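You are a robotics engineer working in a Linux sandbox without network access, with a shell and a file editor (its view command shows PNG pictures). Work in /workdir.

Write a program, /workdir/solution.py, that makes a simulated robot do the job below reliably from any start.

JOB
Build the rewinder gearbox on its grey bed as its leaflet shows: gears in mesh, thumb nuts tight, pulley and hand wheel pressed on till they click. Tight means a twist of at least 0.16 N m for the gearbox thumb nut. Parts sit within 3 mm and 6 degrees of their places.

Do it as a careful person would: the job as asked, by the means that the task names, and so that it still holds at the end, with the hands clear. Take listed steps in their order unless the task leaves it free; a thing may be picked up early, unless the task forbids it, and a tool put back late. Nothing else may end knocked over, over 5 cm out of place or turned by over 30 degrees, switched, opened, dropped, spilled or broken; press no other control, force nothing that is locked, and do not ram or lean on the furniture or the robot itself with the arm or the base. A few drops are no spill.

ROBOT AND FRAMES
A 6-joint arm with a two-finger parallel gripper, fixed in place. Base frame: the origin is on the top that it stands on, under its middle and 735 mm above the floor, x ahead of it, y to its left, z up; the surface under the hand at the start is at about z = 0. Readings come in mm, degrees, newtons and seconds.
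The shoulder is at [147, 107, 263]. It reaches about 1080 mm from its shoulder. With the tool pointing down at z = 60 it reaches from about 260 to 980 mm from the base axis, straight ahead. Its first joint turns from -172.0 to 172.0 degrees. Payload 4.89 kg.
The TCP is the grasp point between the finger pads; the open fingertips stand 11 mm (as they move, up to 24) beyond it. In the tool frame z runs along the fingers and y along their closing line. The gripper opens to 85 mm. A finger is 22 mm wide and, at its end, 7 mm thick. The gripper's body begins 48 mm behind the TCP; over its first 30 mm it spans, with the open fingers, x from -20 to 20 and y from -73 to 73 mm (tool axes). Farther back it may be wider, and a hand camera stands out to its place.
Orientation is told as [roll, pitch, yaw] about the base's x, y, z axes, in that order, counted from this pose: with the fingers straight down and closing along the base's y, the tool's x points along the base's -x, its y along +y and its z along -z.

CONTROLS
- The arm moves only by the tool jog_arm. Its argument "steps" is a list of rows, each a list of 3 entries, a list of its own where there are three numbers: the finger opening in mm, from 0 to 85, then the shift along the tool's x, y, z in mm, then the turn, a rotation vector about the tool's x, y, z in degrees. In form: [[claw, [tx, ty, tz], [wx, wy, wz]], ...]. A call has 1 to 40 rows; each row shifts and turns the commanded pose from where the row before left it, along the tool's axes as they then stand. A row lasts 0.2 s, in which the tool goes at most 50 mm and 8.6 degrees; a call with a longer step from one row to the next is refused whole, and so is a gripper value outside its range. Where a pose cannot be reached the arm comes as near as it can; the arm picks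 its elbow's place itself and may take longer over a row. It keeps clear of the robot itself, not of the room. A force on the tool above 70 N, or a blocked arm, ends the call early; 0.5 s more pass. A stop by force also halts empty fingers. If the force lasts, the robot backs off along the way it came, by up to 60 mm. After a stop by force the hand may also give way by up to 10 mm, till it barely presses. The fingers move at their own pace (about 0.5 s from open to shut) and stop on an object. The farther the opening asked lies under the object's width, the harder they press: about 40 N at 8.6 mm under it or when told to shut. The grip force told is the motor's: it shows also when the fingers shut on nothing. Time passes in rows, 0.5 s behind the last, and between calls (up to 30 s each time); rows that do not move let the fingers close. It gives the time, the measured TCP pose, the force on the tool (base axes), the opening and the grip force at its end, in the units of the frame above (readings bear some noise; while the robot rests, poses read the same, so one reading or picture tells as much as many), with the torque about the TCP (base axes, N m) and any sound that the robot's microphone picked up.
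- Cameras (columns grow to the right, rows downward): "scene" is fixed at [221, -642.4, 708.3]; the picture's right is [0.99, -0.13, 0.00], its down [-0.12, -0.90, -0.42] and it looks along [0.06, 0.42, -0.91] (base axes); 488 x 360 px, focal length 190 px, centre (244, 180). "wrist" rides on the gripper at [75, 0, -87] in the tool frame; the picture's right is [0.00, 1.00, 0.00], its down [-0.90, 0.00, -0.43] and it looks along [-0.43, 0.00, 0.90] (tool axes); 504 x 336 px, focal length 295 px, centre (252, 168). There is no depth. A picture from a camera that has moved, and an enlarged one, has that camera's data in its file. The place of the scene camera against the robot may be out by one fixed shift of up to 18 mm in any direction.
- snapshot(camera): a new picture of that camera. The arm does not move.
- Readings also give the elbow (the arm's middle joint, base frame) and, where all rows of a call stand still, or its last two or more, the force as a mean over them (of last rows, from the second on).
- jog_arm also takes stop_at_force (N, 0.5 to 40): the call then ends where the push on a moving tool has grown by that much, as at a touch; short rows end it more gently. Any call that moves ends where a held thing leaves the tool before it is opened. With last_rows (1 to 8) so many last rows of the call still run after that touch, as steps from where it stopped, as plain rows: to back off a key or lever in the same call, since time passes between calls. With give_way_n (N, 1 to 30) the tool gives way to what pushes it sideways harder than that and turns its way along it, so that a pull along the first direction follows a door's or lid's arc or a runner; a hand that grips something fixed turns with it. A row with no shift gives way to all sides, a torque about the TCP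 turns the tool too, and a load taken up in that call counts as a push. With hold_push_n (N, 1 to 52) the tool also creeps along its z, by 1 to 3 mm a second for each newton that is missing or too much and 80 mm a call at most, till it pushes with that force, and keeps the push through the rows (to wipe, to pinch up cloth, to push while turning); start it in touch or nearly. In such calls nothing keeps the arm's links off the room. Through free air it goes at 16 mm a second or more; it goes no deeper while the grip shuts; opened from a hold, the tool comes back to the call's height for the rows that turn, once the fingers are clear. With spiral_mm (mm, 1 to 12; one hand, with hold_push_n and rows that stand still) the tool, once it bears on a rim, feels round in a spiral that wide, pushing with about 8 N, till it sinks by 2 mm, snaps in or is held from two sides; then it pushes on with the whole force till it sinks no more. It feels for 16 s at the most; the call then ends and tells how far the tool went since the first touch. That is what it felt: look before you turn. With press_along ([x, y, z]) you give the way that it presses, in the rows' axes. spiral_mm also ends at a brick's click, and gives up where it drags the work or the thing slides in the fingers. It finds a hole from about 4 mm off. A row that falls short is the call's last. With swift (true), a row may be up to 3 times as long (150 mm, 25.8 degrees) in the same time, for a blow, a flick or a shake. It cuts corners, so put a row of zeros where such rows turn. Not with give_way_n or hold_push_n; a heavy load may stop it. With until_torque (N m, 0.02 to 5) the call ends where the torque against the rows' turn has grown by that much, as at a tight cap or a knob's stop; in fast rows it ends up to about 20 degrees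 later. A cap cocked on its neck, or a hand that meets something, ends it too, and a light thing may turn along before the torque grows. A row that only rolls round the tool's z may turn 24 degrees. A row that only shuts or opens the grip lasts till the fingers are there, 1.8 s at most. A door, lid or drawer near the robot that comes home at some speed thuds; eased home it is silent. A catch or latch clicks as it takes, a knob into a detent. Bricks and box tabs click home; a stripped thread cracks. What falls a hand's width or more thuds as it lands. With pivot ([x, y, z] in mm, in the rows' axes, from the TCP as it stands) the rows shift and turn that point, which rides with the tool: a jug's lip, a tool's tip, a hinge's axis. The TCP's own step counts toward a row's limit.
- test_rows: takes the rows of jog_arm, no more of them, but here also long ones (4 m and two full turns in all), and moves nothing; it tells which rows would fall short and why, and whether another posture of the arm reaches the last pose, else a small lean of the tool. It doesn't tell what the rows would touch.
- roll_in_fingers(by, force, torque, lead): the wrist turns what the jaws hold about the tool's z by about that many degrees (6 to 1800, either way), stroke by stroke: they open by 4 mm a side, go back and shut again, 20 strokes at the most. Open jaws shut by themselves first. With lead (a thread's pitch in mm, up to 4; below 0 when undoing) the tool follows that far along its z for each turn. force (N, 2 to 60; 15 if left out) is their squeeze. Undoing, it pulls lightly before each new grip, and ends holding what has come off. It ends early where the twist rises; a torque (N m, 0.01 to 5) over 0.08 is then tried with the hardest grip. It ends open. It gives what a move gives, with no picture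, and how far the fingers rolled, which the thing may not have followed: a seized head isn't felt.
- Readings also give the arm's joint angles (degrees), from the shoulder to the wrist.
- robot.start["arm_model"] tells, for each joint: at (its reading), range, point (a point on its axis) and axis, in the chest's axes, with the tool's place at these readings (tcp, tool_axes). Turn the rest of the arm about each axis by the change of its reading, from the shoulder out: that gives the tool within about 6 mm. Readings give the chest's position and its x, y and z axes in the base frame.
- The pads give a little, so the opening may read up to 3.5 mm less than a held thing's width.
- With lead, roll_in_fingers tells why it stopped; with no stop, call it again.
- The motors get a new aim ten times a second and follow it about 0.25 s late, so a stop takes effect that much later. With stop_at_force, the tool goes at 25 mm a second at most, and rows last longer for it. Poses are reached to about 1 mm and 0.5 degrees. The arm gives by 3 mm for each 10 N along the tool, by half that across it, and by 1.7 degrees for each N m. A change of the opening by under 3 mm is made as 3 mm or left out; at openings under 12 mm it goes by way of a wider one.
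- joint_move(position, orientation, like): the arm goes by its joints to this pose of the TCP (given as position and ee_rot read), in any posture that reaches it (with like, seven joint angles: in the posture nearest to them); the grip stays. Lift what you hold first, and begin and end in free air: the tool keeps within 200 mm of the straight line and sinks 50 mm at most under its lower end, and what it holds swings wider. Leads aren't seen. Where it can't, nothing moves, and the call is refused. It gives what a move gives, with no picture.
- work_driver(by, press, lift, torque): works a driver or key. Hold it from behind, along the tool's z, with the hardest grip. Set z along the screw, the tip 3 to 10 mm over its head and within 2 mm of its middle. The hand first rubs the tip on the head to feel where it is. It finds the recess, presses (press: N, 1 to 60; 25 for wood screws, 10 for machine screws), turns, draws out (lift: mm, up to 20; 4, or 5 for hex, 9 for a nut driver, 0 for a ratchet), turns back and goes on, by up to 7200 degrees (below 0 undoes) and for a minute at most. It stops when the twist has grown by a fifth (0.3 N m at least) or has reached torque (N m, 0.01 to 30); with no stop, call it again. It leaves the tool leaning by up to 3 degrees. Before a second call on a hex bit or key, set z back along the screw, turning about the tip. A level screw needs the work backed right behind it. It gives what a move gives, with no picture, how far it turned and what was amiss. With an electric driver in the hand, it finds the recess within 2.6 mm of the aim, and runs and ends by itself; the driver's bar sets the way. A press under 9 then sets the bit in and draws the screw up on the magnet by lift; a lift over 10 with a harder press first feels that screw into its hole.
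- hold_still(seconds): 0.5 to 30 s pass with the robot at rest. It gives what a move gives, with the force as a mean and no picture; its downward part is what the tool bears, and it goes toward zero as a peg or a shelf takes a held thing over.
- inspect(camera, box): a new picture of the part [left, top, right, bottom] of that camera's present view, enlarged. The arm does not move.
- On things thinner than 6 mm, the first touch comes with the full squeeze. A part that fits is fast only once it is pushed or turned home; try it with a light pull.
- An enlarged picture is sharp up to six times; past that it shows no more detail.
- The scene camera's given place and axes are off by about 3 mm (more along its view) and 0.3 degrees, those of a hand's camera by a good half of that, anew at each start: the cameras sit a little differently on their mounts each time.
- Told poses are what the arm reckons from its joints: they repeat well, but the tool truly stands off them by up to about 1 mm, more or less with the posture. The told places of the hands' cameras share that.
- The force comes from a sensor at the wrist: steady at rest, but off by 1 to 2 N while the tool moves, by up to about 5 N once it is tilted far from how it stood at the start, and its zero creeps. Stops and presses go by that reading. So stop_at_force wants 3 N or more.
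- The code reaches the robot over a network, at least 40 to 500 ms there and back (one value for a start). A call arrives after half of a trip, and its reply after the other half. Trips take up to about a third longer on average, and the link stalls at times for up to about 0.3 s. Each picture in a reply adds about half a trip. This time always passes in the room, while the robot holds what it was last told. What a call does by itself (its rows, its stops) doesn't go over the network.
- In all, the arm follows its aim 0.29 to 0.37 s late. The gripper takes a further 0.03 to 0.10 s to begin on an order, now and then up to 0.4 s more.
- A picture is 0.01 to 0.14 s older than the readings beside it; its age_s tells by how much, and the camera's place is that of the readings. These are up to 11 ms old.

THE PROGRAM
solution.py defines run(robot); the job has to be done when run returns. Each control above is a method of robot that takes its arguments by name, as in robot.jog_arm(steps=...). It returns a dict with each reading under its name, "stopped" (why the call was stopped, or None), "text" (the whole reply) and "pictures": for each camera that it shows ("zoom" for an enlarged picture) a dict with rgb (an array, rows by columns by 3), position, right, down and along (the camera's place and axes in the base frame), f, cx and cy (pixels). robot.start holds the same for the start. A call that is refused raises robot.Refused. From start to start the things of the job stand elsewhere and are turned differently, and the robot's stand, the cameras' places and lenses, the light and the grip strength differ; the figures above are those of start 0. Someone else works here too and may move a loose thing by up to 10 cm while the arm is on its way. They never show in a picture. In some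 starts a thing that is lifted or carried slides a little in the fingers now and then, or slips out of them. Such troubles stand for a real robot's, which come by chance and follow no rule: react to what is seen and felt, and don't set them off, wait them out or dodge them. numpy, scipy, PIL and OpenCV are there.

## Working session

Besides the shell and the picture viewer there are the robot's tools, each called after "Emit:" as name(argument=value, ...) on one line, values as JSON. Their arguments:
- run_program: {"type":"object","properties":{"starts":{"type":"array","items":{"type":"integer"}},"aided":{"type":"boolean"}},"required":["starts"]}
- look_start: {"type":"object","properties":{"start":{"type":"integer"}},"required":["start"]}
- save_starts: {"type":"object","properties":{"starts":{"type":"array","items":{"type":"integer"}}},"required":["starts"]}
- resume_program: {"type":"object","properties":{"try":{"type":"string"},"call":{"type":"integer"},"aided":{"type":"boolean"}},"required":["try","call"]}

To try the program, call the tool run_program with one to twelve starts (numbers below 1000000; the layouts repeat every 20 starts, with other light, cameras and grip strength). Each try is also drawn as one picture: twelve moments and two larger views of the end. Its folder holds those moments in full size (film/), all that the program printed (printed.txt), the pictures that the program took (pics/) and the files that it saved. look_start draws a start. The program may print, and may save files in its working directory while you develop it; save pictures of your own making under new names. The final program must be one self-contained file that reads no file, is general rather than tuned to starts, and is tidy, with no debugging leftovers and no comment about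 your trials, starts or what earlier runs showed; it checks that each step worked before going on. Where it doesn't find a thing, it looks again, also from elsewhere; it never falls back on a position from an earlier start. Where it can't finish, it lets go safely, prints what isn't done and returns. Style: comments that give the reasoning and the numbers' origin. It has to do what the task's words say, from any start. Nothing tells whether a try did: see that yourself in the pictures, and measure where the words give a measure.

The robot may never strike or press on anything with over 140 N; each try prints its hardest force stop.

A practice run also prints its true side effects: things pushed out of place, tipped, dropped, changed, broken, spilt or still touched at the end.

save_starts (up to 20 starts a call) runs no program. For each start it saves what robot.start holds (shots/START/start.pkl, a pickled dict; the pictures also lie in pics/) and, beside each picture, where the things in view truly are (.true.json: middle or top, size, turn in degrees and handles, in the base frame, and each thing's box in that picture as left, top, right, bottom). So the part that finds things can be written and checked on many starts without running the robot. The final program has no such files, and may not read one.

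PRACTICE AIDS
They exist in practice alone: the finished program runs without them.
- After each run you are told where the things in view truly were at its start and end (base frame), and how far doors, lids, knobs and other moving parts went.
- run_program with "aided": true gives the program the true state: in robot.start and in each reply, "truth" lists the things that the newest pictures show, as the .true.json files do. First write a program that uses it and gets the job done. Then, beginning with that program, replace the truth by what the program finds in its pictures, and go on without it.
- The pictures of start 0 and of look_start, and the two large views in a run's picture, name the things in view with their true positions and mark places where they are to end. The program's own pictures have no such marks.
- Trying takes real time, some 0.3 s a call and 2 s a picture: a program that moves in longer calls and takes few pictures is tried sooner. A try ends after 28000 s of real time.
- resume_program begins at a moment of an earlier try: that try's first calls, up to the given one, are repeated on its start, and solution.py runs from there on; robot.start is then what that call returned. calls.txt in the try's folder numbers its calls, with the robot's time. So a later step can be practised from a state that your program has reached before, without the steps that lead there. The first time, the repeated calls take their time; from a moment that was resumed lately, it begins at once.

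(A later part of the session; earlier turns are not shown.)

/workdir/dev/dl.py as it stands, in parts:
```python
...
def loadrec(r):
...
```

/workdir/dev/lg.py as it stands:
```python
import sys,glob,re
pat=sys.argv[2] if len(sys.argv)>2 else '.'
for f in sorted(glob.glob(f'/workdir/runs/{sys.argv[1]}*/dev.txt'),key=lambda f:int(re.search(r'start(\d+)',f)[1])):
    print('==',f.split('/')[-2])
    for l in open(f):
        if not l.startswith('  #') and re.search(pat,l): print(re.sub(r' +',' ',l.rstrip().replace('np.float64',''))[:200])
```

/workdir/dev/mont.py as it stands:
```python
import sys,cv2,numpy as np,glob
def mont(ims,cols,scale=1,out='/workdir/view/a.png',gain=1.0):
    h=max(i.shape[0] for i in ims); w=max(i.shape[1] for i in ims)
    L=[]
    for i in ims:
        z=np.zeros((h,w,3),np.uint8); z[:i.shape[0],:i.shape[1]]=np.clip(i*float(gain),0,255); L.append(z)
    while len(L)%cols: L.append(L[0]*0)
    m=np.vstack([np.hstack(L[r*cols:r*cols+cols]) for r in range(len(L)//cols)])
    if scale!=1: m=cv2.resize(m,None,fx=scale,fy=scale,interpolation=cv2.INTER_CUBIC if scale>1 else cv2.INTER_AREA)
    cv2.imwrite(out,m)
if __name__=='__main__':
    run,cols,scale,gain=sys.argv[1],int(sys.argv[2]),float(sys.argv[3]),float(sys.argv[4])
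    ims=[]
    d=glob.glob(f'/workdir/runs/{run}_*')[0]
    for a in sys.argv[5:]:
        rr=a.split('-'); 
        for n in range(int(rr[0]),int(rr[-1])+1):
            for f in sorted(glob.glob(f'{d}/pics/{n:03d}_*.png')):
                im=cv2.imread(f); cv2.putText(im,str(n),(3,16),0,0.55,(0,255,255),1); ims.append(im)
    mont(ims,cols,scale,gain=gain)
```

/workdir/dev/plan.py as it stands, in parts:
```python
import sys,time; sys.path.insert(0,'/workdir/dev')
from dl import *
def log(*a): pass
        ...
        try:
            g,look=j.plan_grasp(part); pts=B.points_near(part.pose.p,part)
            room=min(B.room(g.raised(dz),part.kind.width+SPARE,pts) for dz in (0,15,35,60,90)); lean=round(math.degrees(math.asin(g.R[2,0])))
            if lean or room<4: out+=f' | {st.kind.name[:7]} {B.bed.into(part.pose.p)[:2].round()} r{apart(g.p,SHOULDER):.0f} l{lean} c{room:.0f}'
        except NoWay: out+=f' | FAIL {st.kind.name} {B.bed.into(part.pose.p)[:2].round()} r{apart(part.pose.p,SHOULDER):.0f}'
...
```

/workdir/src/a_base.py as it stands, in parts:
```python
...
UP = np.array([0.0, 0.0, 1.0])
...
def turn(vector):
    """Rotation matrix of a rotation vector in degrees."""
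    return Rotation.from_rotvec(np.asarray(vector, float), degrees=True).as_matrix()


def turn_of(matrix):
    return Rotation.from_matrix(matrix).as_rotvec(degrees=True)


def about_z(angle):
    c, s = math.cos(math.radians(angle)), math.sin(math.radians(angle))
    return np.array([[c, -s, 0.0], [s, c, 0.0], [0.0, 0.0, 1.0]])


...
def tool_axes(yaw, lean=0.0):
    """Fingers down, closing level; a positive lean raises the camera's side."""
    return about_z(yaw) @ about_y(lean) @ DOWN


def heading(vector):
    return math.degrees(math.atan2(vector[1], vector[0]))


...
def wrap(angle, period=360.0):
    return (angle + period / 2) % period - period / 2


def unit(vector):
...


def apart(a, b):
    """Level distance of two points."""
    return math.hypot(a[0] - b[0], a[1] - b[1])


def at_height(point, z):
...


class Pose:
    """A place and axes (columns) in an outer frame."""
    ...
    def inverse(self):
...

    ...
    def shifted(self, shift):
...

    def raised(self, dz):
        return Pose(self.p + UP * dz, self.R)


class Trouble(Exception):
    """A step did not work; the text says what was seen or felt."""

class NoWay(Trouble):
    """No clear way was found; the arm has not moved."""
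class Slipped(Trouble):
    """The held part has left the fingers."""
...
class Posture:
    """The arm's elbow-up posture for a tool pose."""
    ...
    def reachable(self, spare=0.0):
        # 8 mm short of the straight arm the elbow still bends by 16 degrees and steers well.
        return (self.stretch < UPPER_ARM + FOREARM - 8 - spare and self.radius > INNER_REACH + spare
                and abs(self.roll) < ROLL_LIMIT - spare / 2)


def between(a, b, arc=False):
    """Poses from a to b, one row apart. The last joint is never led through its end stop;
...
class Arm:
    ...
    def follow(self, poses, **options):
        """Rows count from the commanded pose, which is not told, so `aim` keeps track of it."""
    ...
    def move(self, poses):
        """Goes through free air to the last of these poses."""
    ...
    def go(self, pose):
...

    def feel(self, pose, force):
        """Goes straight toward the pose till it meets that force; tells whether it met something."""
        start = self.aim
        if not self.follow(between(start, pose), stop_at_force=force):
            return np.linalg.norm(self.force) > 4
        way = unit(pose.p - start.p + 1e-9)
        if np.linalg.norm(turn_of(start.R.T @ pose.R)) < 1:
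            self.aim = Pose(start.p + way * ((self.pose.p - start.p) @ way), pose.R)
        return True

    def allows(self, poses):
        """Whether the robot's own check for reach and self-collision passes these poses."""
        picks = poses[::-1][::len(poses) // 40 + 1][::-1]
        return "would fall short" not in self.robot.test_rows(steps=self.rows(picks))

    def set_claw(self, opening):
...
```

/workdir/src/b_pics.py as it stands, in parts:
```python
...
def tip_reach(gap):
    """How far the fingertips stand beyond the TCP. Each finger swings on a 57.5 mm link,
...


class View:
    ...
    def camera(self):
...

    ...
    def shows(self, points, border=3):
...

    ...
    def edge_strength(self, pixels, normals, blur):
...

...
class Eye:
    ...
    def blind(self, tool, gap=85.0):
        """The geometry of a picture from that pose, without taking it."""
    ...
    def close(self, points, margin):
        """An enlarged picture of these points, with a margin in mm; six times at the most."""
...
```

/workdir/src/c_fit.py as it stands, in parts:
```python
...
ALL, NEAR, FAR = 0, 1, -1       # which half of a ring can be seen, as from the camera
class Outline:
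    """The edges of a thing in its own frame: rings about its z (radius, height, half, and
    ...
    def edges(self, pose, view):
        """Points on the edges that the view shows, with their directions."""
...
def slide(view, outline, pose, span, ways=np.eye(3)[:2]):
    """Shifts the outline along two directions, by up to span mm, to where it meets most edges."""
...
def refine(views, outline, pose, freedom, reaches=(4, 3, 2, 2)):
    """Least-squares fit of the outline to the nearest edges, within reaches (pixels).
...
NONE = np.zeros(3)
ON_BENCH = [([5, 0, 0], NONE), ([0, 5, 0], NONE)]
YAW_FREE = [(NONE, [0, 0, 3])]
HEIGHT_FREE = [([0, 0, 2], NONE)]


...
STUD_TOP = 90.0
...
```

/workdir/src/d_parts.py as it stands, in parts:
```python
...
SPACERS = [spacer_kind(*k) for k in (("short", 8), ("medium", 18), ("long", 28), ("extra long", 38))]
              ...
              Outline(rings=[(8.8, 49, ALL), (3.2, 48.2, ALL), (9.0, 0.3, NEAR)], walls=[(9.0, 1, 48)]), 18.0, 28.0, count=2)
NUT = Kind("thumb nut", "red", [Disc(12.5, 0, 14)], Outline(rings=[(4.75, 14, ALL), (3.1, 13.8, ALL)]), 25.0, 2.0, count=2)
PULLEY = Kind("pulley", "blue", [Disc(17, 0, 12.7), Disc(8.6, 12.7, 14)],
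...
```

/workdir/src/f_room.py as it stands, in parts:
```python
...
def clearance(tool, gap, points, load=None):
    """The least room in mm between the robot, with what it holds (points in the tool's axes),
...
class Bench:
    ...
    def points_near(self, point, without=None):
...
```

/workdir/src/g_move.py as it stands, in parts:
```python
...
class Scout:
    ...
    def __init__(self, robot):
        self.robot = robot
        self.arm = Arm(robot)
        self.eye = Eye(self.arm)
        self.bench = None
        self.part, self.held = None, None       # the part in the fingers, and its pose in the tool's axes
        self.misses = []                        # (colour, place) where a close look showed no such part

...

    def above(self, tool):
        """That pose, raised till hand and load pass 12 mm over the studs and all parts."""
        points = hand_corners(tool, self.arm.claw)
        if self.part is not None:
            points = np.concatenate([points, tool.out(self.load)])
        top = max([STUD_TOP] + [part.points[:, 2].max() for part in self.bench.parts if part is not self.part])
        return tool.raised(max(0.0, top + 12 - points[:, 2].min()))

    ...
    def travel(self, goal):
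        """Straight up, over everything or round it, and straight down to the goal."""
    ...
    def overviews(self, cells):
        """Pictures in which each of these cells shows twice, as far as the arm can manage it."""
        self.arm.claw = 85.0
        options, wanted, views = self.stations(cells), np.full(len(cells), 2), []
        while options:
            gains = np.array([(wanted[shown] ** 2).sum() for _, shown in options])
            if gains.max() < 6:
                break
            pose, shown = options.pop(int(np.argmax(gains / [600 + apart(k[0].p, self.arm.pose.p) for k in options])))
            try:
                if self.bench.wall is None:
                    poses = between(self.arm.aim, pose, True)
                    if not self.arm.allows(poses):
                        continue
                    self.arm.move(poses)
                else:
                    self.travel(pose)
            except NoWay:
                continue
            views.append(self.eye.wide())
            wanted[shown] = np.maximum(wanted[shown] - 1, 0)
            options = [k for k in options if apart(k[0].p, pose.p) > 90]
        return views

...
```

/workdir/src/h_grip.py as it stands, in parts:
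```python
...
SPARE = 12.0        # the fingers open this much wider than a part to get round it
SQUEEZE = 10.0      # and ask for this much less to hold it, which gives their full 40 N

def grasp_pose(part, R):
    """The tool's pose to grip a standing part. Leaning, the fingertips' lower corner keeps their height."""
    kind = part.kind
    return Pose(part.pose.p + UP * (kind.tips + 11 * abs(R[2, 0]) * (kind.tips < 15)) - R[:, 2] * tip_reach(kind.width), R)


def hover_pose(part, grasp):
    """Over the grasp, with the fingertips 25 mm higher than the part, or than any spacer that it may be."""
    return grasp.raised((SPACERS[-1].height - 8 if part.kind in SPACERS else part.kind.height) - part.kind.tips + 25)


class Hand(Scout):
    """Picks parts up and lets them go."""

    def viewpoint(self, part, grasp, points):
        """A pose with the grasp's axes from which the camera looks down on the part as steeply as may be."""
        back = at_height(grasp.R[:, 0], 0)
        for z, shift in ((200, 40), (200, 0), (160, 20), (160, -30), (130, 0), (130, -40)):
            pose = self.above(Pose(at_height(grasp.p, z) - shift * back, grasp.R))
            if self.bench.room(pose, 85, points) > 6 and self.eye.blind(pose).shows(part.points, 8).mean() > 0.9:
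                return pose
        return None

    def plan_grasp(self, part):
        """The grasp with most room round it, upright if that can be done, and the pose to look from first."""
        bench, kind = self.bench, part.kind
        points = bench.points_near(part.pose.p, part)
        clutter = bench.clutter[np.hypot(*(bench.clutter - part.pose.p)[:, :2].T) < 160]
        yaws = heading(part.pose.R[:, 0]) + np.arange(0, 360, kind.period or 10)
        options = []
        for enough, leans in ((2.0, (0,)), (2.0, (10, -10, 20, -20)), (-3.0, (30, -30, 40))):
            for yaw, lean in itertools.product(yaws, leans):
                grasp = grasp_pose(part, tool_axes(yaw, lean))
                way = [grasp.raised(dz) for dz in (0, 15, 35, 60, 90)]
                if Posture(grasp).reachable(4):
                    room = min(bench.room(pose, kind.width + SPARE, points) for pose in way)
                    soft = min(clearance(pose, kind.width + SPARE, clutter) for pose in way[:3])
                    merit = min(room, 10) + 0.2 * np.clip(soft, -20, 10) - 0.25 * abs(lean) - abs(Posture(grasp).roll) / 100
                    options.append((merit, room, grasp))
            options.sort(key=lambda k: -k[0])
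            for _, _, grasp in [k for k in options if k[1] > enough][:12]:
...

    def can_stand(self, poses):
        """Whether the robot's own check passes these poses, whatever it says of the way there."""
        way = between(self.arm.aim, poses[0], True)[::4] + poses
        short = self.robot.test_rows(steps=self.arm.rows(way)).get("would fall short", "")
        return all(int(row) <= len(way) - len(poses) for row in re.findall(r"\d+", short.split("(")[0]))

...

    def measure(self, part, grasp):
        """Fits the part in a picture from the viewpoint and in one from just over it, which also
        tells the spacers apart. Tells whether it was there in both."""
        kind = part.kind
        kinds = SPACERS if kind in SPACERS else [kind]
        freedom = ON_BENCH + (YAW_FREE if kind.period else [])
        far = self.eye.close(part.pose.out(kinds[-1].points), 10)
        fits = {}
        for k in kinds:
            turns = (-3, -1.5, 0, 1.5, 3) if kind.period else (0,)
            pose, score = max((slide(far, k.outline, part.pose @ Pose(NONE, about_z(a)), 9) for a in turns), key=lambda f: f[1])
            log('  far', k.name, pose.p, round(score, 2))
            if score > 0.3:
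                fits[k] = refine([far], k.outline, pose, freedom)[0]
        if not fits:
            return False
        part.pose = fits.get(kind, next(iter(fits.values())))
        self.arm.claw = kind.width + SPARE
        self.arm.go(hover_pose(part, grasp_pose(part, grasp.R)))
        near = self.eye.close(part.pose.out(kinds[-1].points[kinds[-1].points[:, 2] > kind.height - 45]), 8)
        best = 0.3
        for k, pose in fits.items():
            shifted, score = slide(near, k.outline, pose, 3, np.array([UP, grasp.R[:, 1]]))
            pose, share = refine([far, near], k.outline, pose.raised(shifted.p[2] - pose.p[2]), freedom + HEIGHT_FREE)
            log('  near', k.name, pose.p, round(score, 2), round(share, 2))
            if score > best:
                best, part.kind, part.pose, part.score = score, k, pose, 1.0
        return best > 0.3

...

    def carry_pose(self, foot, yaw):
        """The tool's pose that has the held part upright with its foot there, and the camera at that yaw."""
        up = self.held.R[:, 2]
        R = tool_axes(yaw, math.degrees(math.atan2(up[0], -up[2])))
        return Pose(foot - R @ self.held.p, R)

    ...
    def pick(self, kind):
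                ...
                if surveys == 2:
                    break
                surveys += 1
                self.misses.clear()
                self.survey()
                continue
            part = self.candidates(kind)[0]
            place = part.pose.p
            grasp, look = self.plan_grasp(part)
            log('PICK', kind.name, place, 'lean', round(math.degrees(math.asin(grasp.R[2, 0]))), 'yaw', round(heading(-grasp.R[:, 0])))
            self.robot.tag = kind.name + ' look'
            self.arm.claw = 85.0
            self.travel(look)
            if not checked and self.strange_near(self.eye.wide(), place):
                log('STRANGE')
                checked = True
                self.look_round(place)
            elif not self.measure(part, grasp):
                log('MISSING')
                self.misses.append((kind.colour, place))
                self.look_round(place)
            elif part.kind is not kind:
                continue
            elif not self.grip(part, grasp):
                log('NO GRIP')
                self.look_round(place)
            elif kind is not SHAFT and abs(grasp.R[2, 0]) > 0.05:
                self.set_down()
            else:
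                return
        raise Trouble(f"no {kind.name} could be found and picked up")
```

View /workdir/view/a.png

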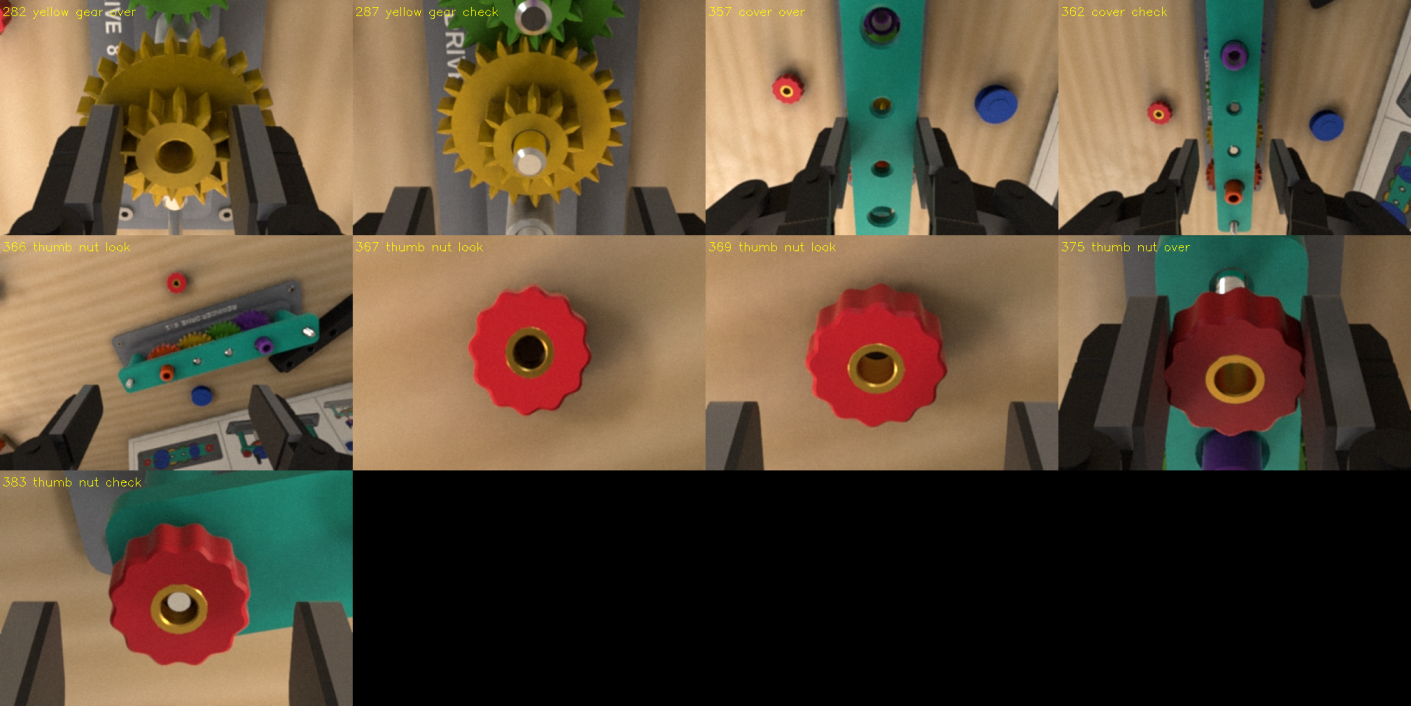

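```bash
cd /workdir && cat > /tmp/t6.py <<'E'
import sys; sys.path.insert(0,'/workdir/dev')
from dl import *
d=loadrec('019_start0'); V={v.n:v for v in d['views']}
O=Outline(rings=[(5.2,14,ALL),(3.5,14,ALL)])
pose=Pose([479,-441.5,0.26])
pose,_=slide(V[367],O,pose,5); pose,sh=refine([V[367],V[369]],O,pose,ON_BENCH+HEIGHT_FREE); print(pose.p,sh)
for n in (367,369):
    v=V[n]; out=[]
    rs=np.arange(2.4,6.2,0.05)
    for r in rs:
        p,px,nm=Outline(rings=[(r,14,ALL)]).edges(pose,v); out.append(np.median(v.edge_strength(px[None],nm[None],1.0)))
    out=np.array(out); print(n,[(round(rs[i],2),round(float(out[i]))) for i in range(1,len(rs)-1) if out[i]>out[i-1] and out[i]>out[i+1] and out[i]>4])
E
python /tmp/t6.py | sed 's/np.float64//g'
```

```text
[ 478.83 -441.88   -0.4 ] 0.4383561643835616
367 [((3.4), 23), ((5.15), 15)]
369 [((2.45), 5), ((2.55), 5), ((2.8), 7), ((3.1), 9), ((3.2), 10), ((4.15), 9), ((4.45), 11), ((5.5), 5)]
```

```bash
cd /workdir && sed -i 's/pose,_=slide(V\[367\],O,pose,5); /pose,_=slide(V[367],O,pose,5); pose,_=refine([V[367]],O,pose,ON_BENCH); print(pose.p); p2,sc=slide(V[369],O,pose,4,np.array([UP,V[369].tool.R[:,1]])); print(p2.p,sc); pose=pose.raised(p2.p[2]-pose.p[2]); /; s/(5.2,14,ALL),(3.5,14,ALL)/(5.15,14,ALL),(3.4,14,ALL)/' /tmp/t6.py && python /tmp/t6.py | sed 's/np.float64//g'; python dev/lg.py 019 "far|near" | tail -22 | paste - - 
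```

```text
[ 478.68 -441.89    0.26]
[ 479.08 -442.69   -0.75] 0.807022168814951
[ 478.83 -441.81   -1.15] 0.5547945205479452
367 [((3.3), 23), ((3.4), 23), ((5.15), 15)]
369 [((2.8), 6), ((3.05), 8), ((3.15), 9), ((3.25), 9), ((4.2), 9), ((4.45), 12)]
 far long spacer [ 319.43 -183.73 0.26] 0.64	 far extra long spacer [ 318.93 -182.46 0.26] 0.82
 near short spacer [ 320.46 -187.32 0.43] 0.16 0.24	 near medium spacer [ 321.67 -186.23 -2.33] 0.17 0.19
 near long spacer [ 319.19 -183.24 3.78] 0.27 0.39	 near extra long spacer [ 318.91 -182.54 0.2 ] 0.63 0.53
 far purple gear [ 676.99 -605.56 0.26] 0.6	 near purple gear [ 677.13 -606. -0.67] 0.69 0.55
 far green gear [ 337.63 -109.51 0.26] 0.7	 near green gear [ 337.4 -109.79 0.07] 0.72 0.68
 far yellow gear [ 763.68 -529.07 0.26] 0.82	 near yellow gear [ 763.48 -529.1 0.7 ] 0.81 0.63
 far orange gear [384. -23.37 0.26] 0.6	 near orange gear [383.94 -23.38 0.51] 0.58 0.54
 far pillar [ 682.93 -458.68 0.26] 0.74	 near pillar [ 682.98 -458.78 0.21] 0.75 0.46
 far pillar [ 540.51 -613.77 0.26] 0.78	 near pillar [ 540.38 -613.7 1.17] 0.78 0.7
 far cover [ 409.56 -527.17 0.26] 0.82	 near cover [ 409.58 -527.4 -0.38] 0.81 0.87
 far thumb nut [ 478.64 -441.81 0.26] 0.76	 near thumb nut [ 478.93 -441.43 -1.02] 0.58 0.35
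```

```bash
cd /workdir && python - <<'E'
s=open('src/d_parts.py').read()
s=s.replace("Outline(rings=[(4.75, 14, ALL), (3.1, 13.8, ALL)])","Outline(rings=[(5.15, 14, ALL), (3.4, 14, ALL)])")
open('src/d_parts.py','w').write(s)
s=open('src/a_base.py').read()
a=s.index('    def feel('); b=s.index('    def allows')
s=s[:a]+'''    def feel(self, pose, force, by_way_of=()):
        """Goes toward the pose till it meets that force; tells whether it met something."""
        poses = [self.aim]
        for goal in (*by_way_of, pose):
            poses += between(poses[-1], goal)
        if not self.follow(poses[1:], stop_at_force=force):
            return np.linalg.norm(self.force) > 4
        # After such a stop the commanded pose lies on the rows' line, as far along as the tool got.
        line = [a.toward(b, share) for a, b in zip(poses, poses[1:]) for share in np.linspace(0, 1, 150)]
        self.aim = min(line, key=lambda k: np.linalg.norm(k.p - self.pose.p))
        return True

'''+s[b:]
s=s.replace('''        return Pose(self.p + UP * dz, self.R)
''','''        return Pose(self.p + UP * dz, self.R)

    def toward(self, other, share):
        return Pose(self.p + share * (other.p - self.p), turn(share * turn_of(other.R @ self.R.T)) @ self.R)
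''')
s=s.replace('''        line = [a.toward(b, share) for a, b in zip(poses, poses[1:]) for share in np.linspace(0, 1, 150)]
''','''        line = [a.toward(b, np.clip((self.pose.p - a.p) @ (b.p - a.p) / (np.sum((b.p - a.p) ** 2) + 1e-9), 0, 1))
                for a, b in zip(poses, poses[1:])]
''')
s=s.replace("# 8 mm short of the straight arm the elbow still bends by 16 degrees and steers well.","# 5 mm short of the straight arm the elbow still bends by 13 degrees and steers well.").replace("FOREARM - 8 - spare","FOREARM - 5 - spare")
open('src/a_base.py','w').write(s)

s=open('src/h_grip.py').read()
a=s.index('def grasp_pose'); b=s.index('    def can_stand')
s=s[:a]+'''def grasp_pose(part, R):
    """The tool's pose to grip a standing part. The more it leans, the nearer to the part's axis goes
    the fingertips' lower corner, so that the pads still get its whole height."""
    kind, side = part.kind, 1.0 if R[2, 0] >= 0 else -1.0
    corner = part.pose.p + UP * kind.tips - side * 11 * math.exp(-5 * abs(R[2, 0])) * unit(at_height(R[:, 0], 0))
    return Pose(corner - R @ [-11 * side, 0, tip_reach(kind.width)], R)


class Hand(Scout):
    """Picks parts up and lets them go."""

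    def way_out(self, part, grasp, points, least):
        """Poses from the grasp up to carrying height that all have more than the least room: straight
        up, or else felt out step by step on the record. None if there are none."""
        bench, gap = self.bench, part.kind.width + SPARE
        load = (grasp.inverse() @ part.pose).out(part.kind.corners)
        way = [grasp.raised(dz) for dz in np.linspace(0, self.carrying_height() - part.pose.p[2], 8)]
        if all(bench.room(pose, gap, points) > least for pose in way):
            return way

        def merit(pose):
            room, lowest = bench.room(pose, gap, points, load), pose.out(load)[:, 2].min()
            if room < least or lowest < 2 or clearance(pose, gap, part.points) < 1.5:
                return -math.inf
            return min(room, 14) + 0.3 * min(lowest, self.carrying_height() + 5) - 0.05 * apart(pose.p, bench.bed.p)

        way, dice = [grasp], np.random.default_rng(0)
        for count in range(30):
            size = min(1.0, 0.4 + 0.2 * count)
            steps = [Pose(way[-1].p + 12 * size * unit(dice.normal([0, 0, 0.5])), turn(dice.normal(0, 2 * size, 3)) @ way[-1].R)
                     for _ in range(40)]
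            way.append(max(steps, key=merit))
            if merit(way[-1]) == -math.inf:
                return None
            if way[-1].out(load)[:, 2].min() > self.carrying_height() and bench.room(way[-1], gap, points, load) > 10:
                return way
        return None

    def plan_grasp(self, part):
        """The way out from the grasp that has most room round it: upright if that can be done, else
        leaning as little as will do. The record errs by some 4 mm on the safe side, hence the last resort."""
        bench, gap = self.bench, part.kind.width + SPARE
        points = bench.points_near(part.pose.p, part)
        clutter = bench.clutter[np.hypot(*(bench.clutter - part.pose.p)[:, :2].T) < 160]
        options = []
        for least, step, leans in ((0.5, 10, (0,)), (2, 10, (10, -10, 20, -20)), (2, 6, range(-36, 65, 6)), (-1, 0, ()), (-5, 0, ())):
            for lean in leans:
                for yaw in heading(part.pose.R[:, 0]) + np.arange(0, 360, part.kind.period or step):
                    grasp = grasp_pose(part, tool_axes(yaw, lean))
                    if Posture(grasp).reachable(3) and bench.room(grasp, gap, points) > -5:
                        rooms = [bench.room(grasp.raised(dz), gap, points) for dz in (0, 25, 60, 100)]
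                        merit = min(rooms[0], 8) + 0.5 * np.clip(min(rooms), -20, 10) - 0.12 * abs(lean)
                        merit += 0.2 * np.clip(clearance(grasp, gap, clutter), -20, 10) - abs(Posture(grasp).roll) / 100
                        options.append((merit, rooms[0], grasp))
            for _, _, grasp in sorted((k for k in options if k[1] > least), key=lambda k: -k[0])[:8]:
                way = self.way_out(part, grasp, points, least)
                if way is not None and self.can_stand(way[::-3] + [grasp]):
                    return way
        raise NoWay(f"the fingers can't get round the {part.kind.name}")

    def viewpoint(self, part, way):
        """A pose over the way's end from which the camera looks down on the part steeply."""
        points = self.bench.points_near(part.pose.p, part)
        for z, shift in ((200, 40), (200, 0), (160, 20)):
            pose = Pose(at_height(way[-1].p, max(z, way[-1].p[2])) - shift * at_height(way[-1].R[:, 0], 0), way[-1].R)
            if (all(self.bench.room(pose.toward(way[-1], share), 85, points) > 8 for share in (0, 0.5, 1))
                    and self.eye.blind(pose).shows(part.points, 8).mean() > 0.9):
                return pose
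        return way[-1]

'''+s[b:]
a=s.index('    def measure('); b=s.index('    def carry_pose')
s=s[:a]+'''    def measure(self, part, way):
        """Fits the part in a picture from the viewpoint and in one from just outside of the grasp,
        which also tells the spacers apart. Tells whether it was there in both."""
        arm, kind = self.arm, part.kind
        kinds = SPACERS if kind in SPACERS else [kind]
        shape = kinds[-1].points[kinds[-1].points[:, 2] > kind.height - 45]
        freedom = ON_BENCH + (YAW_FREE if kind.period else [])
        far, fits = self.eye.close(part.pose.out(shape), 10), {}
        for k in kinds:
            turns = (-3, -1.5, 0, 1.5, 3) if kind.period else (0,)
            pose, score = max((slide(far, k.outline, part.pose @ Pose(NONE, about_z(a)), 9) for a in turns), key=lambda f: f[1])
            log('  far', k.name, pose.p, round(score, 2))
            if score > 0.3:
                fits[k] = refine([far], k.outline, pose, freedom)[0]
        if not fits:
            return False
        pose = fits.get(kind, next(iter(fits.values())))
        way = [k.shifted(pose.p - part.pose.p) for k in way]
        outside = [k for k in way if clearance(k, 0.0, pose.out(shape)) > 12] or way[-1:]
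        arm.claw = kind.width + SPARE
        arm.move(between(arm.aim, outside[-1]) + outside[::-1])
        near, best = self.eye.close(pose.out(shape), 8), 0.3
        for k, first in fits.items():
            second, score = slide(near, k.outline, first, 3.5)
            if score > best:
                second = refine([near], k.outline, second, freedom)[0]
                best, part.kind, part.pose, part.score = score, k, meeting(far, first, near, second, k.height), 1.0
            log('  near', k.name, second.p - first.p, part.pose.p, round(score, 2))
        return best > 0.3

    def grip(self, part, way):
        """Goes in round the part along the way, shuts the fingers and takes it out. Tells whether they got it."""
        arm, kind = self.arm, part.kind
        twist = about_z(wrap(heading(part.pose.R[:, 0]) - heading(way[0].R[:, 0]), 180) if kind.period else 0.0)
        grasp = grasp_pose(part, twist @ way[0].R)
        way = [Pose(k.p + grasp.p - way[0].p, twist @ k.R) for k in way]
        here = int(np.argmin([np.linalg.norm(k.p - arm.aim.p) for k in way]))
        arm.go(way[here])
        if kind.tips < 1:       # the bench is felt, as the pictures give its height only to a millimetre
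            arm.feel(grasp.raised(-4), 5, way[:here][::-1])
            arm.go(arm.aim.raised(tip_reach(kind.width) - tip_reach(kind.width + SPARE) + kind.tips))
        else:
            arm.feel(grasp, 7, way[1:here][::-1])
        if np.linalg.norm(arm.pose.p - grasp.p) < 4:
            arm.set_claw(max(0.0, kind.width - SQUEEZE))
            if abs(arm.gap - kind.width) < 3.0:
                held = arm.pose.inverse() @ part.pose
                self.part, self.held = part, Pose(held.p * [1, 0, 1], held.R)       # the pads centre it
                seen = self.see_hold()
                self.bias = self.held.inverse() @ seen if np.linalg.norm(seen.p - self.held.p) < 2.5 else Pose(NONE)
            else:
                arm.set_claw(kind.width + SPARE)
        arm.move([k for k in way if k.p[2] > arm.aim.p[2] + 2] or way[-1:])
        return self.part is not None

    def see_hold(self):
        """The held part's pose in the tool's axes, as a picture gives it."""
        arm, kind = self.arm, self.part.kind
        pose, (x, y, z) = arm.pose @ self.held, arm.pose.R.T
        view = self.eye.close(pose.out(kind.points[np.abs(kind.points[:, 0]) < 60]), 7)
        found, score = slide(view, kind.outline, pose, 6, np.array([x, y]))
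        found, share = refine([view], kind.outline, found, [(3 * x, NONE), (0.5 * y, NONE), (3 * z, NONE), (NONE, 2 * y)], (5, 4, 3, 2, 2))
        log('  seehold', round(score, 2), round(share, 2))
        return arm.pose.inverse() @ found if score > 0.3 else self.held

    def check_hold(self):
        """Parts may slide in the fingers. The fit's own error is known from the picture at the grasp."""
        if self.arm.gap < self.part.kind.width - 4.5:
            raise Slipped("it is no longer in the fingers")
        seen = self.see_hold()
        if seen is not self.held:
            seen = seen @ self.bias.inverse()
            log('  hold', seen.p - self.held.p, turn_of(seen.R @ self.held.R.T)[1].round(1), 'bias', self.bias.p)
            self.held = seen

'''+s[b:]
s=s.replace('''            grasp, look = self.plan_grasp(part)
            log('PICK', kind.name, place, 'lean', round(math.degrees(math.asin(grasp.R[2, 0]))), 'yaw', round(heading(-grasp.R[:, 0])))''','''            way = self.plan_grasp(part)
            grasp, look = way[0], self.viewpoint(part, way)
            log('PICK', kind.name, place, 'lean', round(math.degrees(math.asin(grasp.R[2, 0]))), 'yaw', round(heading(-grasp.R[:, 0])), 'n', len(way))''')
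s=s.replace("self.arm.claw = 85.0\n            self.travel(look)","self.arm.claw = kind.width + SPARE if look is way[-1] else 85.0\n            self.travel(look)")
s=s.replace("self.measure(part, grasp)","self.measure(part, way)").replace("self.grip(part, grasp)","self.grip(part, way)")
open('src/h_grip.py','w').write(s)

s=open('src/g_move.py').read()
s=s.replace('''    def above(self, tool):
        """That pose, raised till hand and load pass 12 mm over the studs and all parts."""
''','''    def carrying_height(self):
        """Hand and load pass 12 mm over the studs and all parts."""
        return 12 + max([STUD_TOP] + [part.points[:, 2].max() for part in self.bench.parts if part is not self.part])

    def above(self, tool):
''')
s=s.replace('''        top = max([STUD_TOP] + [part.points[:, 2].max() for part in self.bench.parts if part is not self.part])
        return tool.raised(max(0.0, top + 12 - points[:, 2].min()))''','''        return tool.raised(max(0.0, self.carrying_height() - points[:, 2].min()))''')
s=s.replace("        self.misses = [] ","        self.bias = None                        # how the picture at the grasp differed from that pose\n        self.misses = [] ")
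open('src/g_move.py','w').write(s)

s=open('src/c_fit.py').read()
s=s.replace('''HEIGHT_FREE = [([0, 0, 2], NONE)]
''','''

def meeting(far, first, near, second, height):
    """Joins the fits of a part in two views, each made as if the bench were at its known height.
    That height is good to 1.5 mm and a fit to 0.5 mm; the nearer view counts more."""
    slants = [(pose.raised(height).p - view.camera.p) / (pose.p[2] + height - view.camera.p[2])
              for view, pose in ((far, first), (near, second))]
    gap, spread = second.p - first.p, slants[1] - slants[0]
    dz = -(gap @ spread) / (spread @ spread + (0.5 / 1.5) ** 2)
    return Pose(0.3 * (first.p + dz * slants[0]) + 0.7 * (second.p + dz * slants[1]), second.R)
''')
open('src/c_fit.py','w').write(s)
s=open('dev/plan.py').read()
s=s.replace("g,look=j.plan_grasp(part);","way=j.plan_grasp(part); g=way[0];").replace("room=min(B.room(g.raised(dz),part.kind.width+SPARE,pts) for dz in (0,15,35,60,90))","room=min(B.room(k,part.kind.width+SPARE,pts) for k in way)").replace("l{lean} c{room:.0f}'","l{lean} c{room:.0f}'+(f' n{len(way)}' if len(way)!=8 else '')+(' nolook' if j.viewpoint(part,way) is way[-1] else '')").replace("if lean or room<4","if abs(lean)>20 or room<4 or len(way)!=8")
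open('dev/plan.py','w').write(s)
E
python dev/plan.py 0 1 2 3 4 5 6 7 8 9 > /tmp/o1 & python dev/plan.py 10 11 12 13 14 15 16 17 18 19 > /tmp/o2; wait; cat /tmp/o1 /tmp/o2
```

```text
0: n=21 | extra l [-434.  -14.] r169 l30 c30 | thumb n [233. 268.] r889 l-20 c8 n16 nolook t3
1: n=21 | hand wh [333. 231.] r1023 l36 c2 nolook t2
2: n=21 | yellow  [281. 200.] r912 l0 c1 nolook t2
3: n=21 | pillar [316. -46.] r916 l0 c30 n12 t2
4: n=21 t2
5: n=21 t2
6: n=20 t2
7: n=21 | thumb n [-80.  76.] r531 l0 c2 t2
8: n=21 t2
9: n=23 | short s [-111.   47.] r709 l0 c1 | pulley [ 367. -165.] r196 l24 c25 t3
10: n=20 t2
11: n=20 | hand wh [308. -84.] r918 l0 c30 n12 nolook t3
12: n=21 t2
13: n=20 t2
14: n=21 | orange  [-414. -183.] r183 l30 c30 t2
15: n=23 | FAIL extra long spacer [-183.  273.] r899 t3
16: n=23 | cover [-80. -75.] r627 l6 c2 t2
17: n=20 | pillar [ 321. -194.] r915 l0 c30 n12 t2
18: n=21 t2
19: n=22 | pillar [ 41. -47.] r588 l0 c3 | pulley [305. 183.] r917 l0 c13 n12 t2
```

```bash
cd /workdir && ls && wc -l src/*.py dev/*.py
```

```text
dev
pics
runs
shots
solution.py
src
start0
view
   252 src/a_base.py
   152 src/b_pics.py
   222 src/c_fit.py
    91 src/d_parts.py
   154 src/e_find.py
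   125 src/f_room.py
   196 src/g_move.py
   249 src/h_grip.py
   143 src/i_job.py
    23 dev/ba0.py
    31 dev/ba1.py
     6 dev/build.py
    51 dev/dl.py
     6 dev/lg.py
    53 dev/lib0.py
    20 dev/mont.py
    26 dev/plan.py
    24 dev/plotlay.py
     9 dev/pm.py
    57 dev/prof.py
    29 dev/rec.py
     8 dev/z_m1.py
    16 dev/z_m2.py
    26 dev/z_m3.py
    31 dev/z_m4.py
    99 dev/z_mech.py
    15 dev/z_run.py
    64 dev/z_survey.py
    21 dev/z_t.py
  2199 total
```

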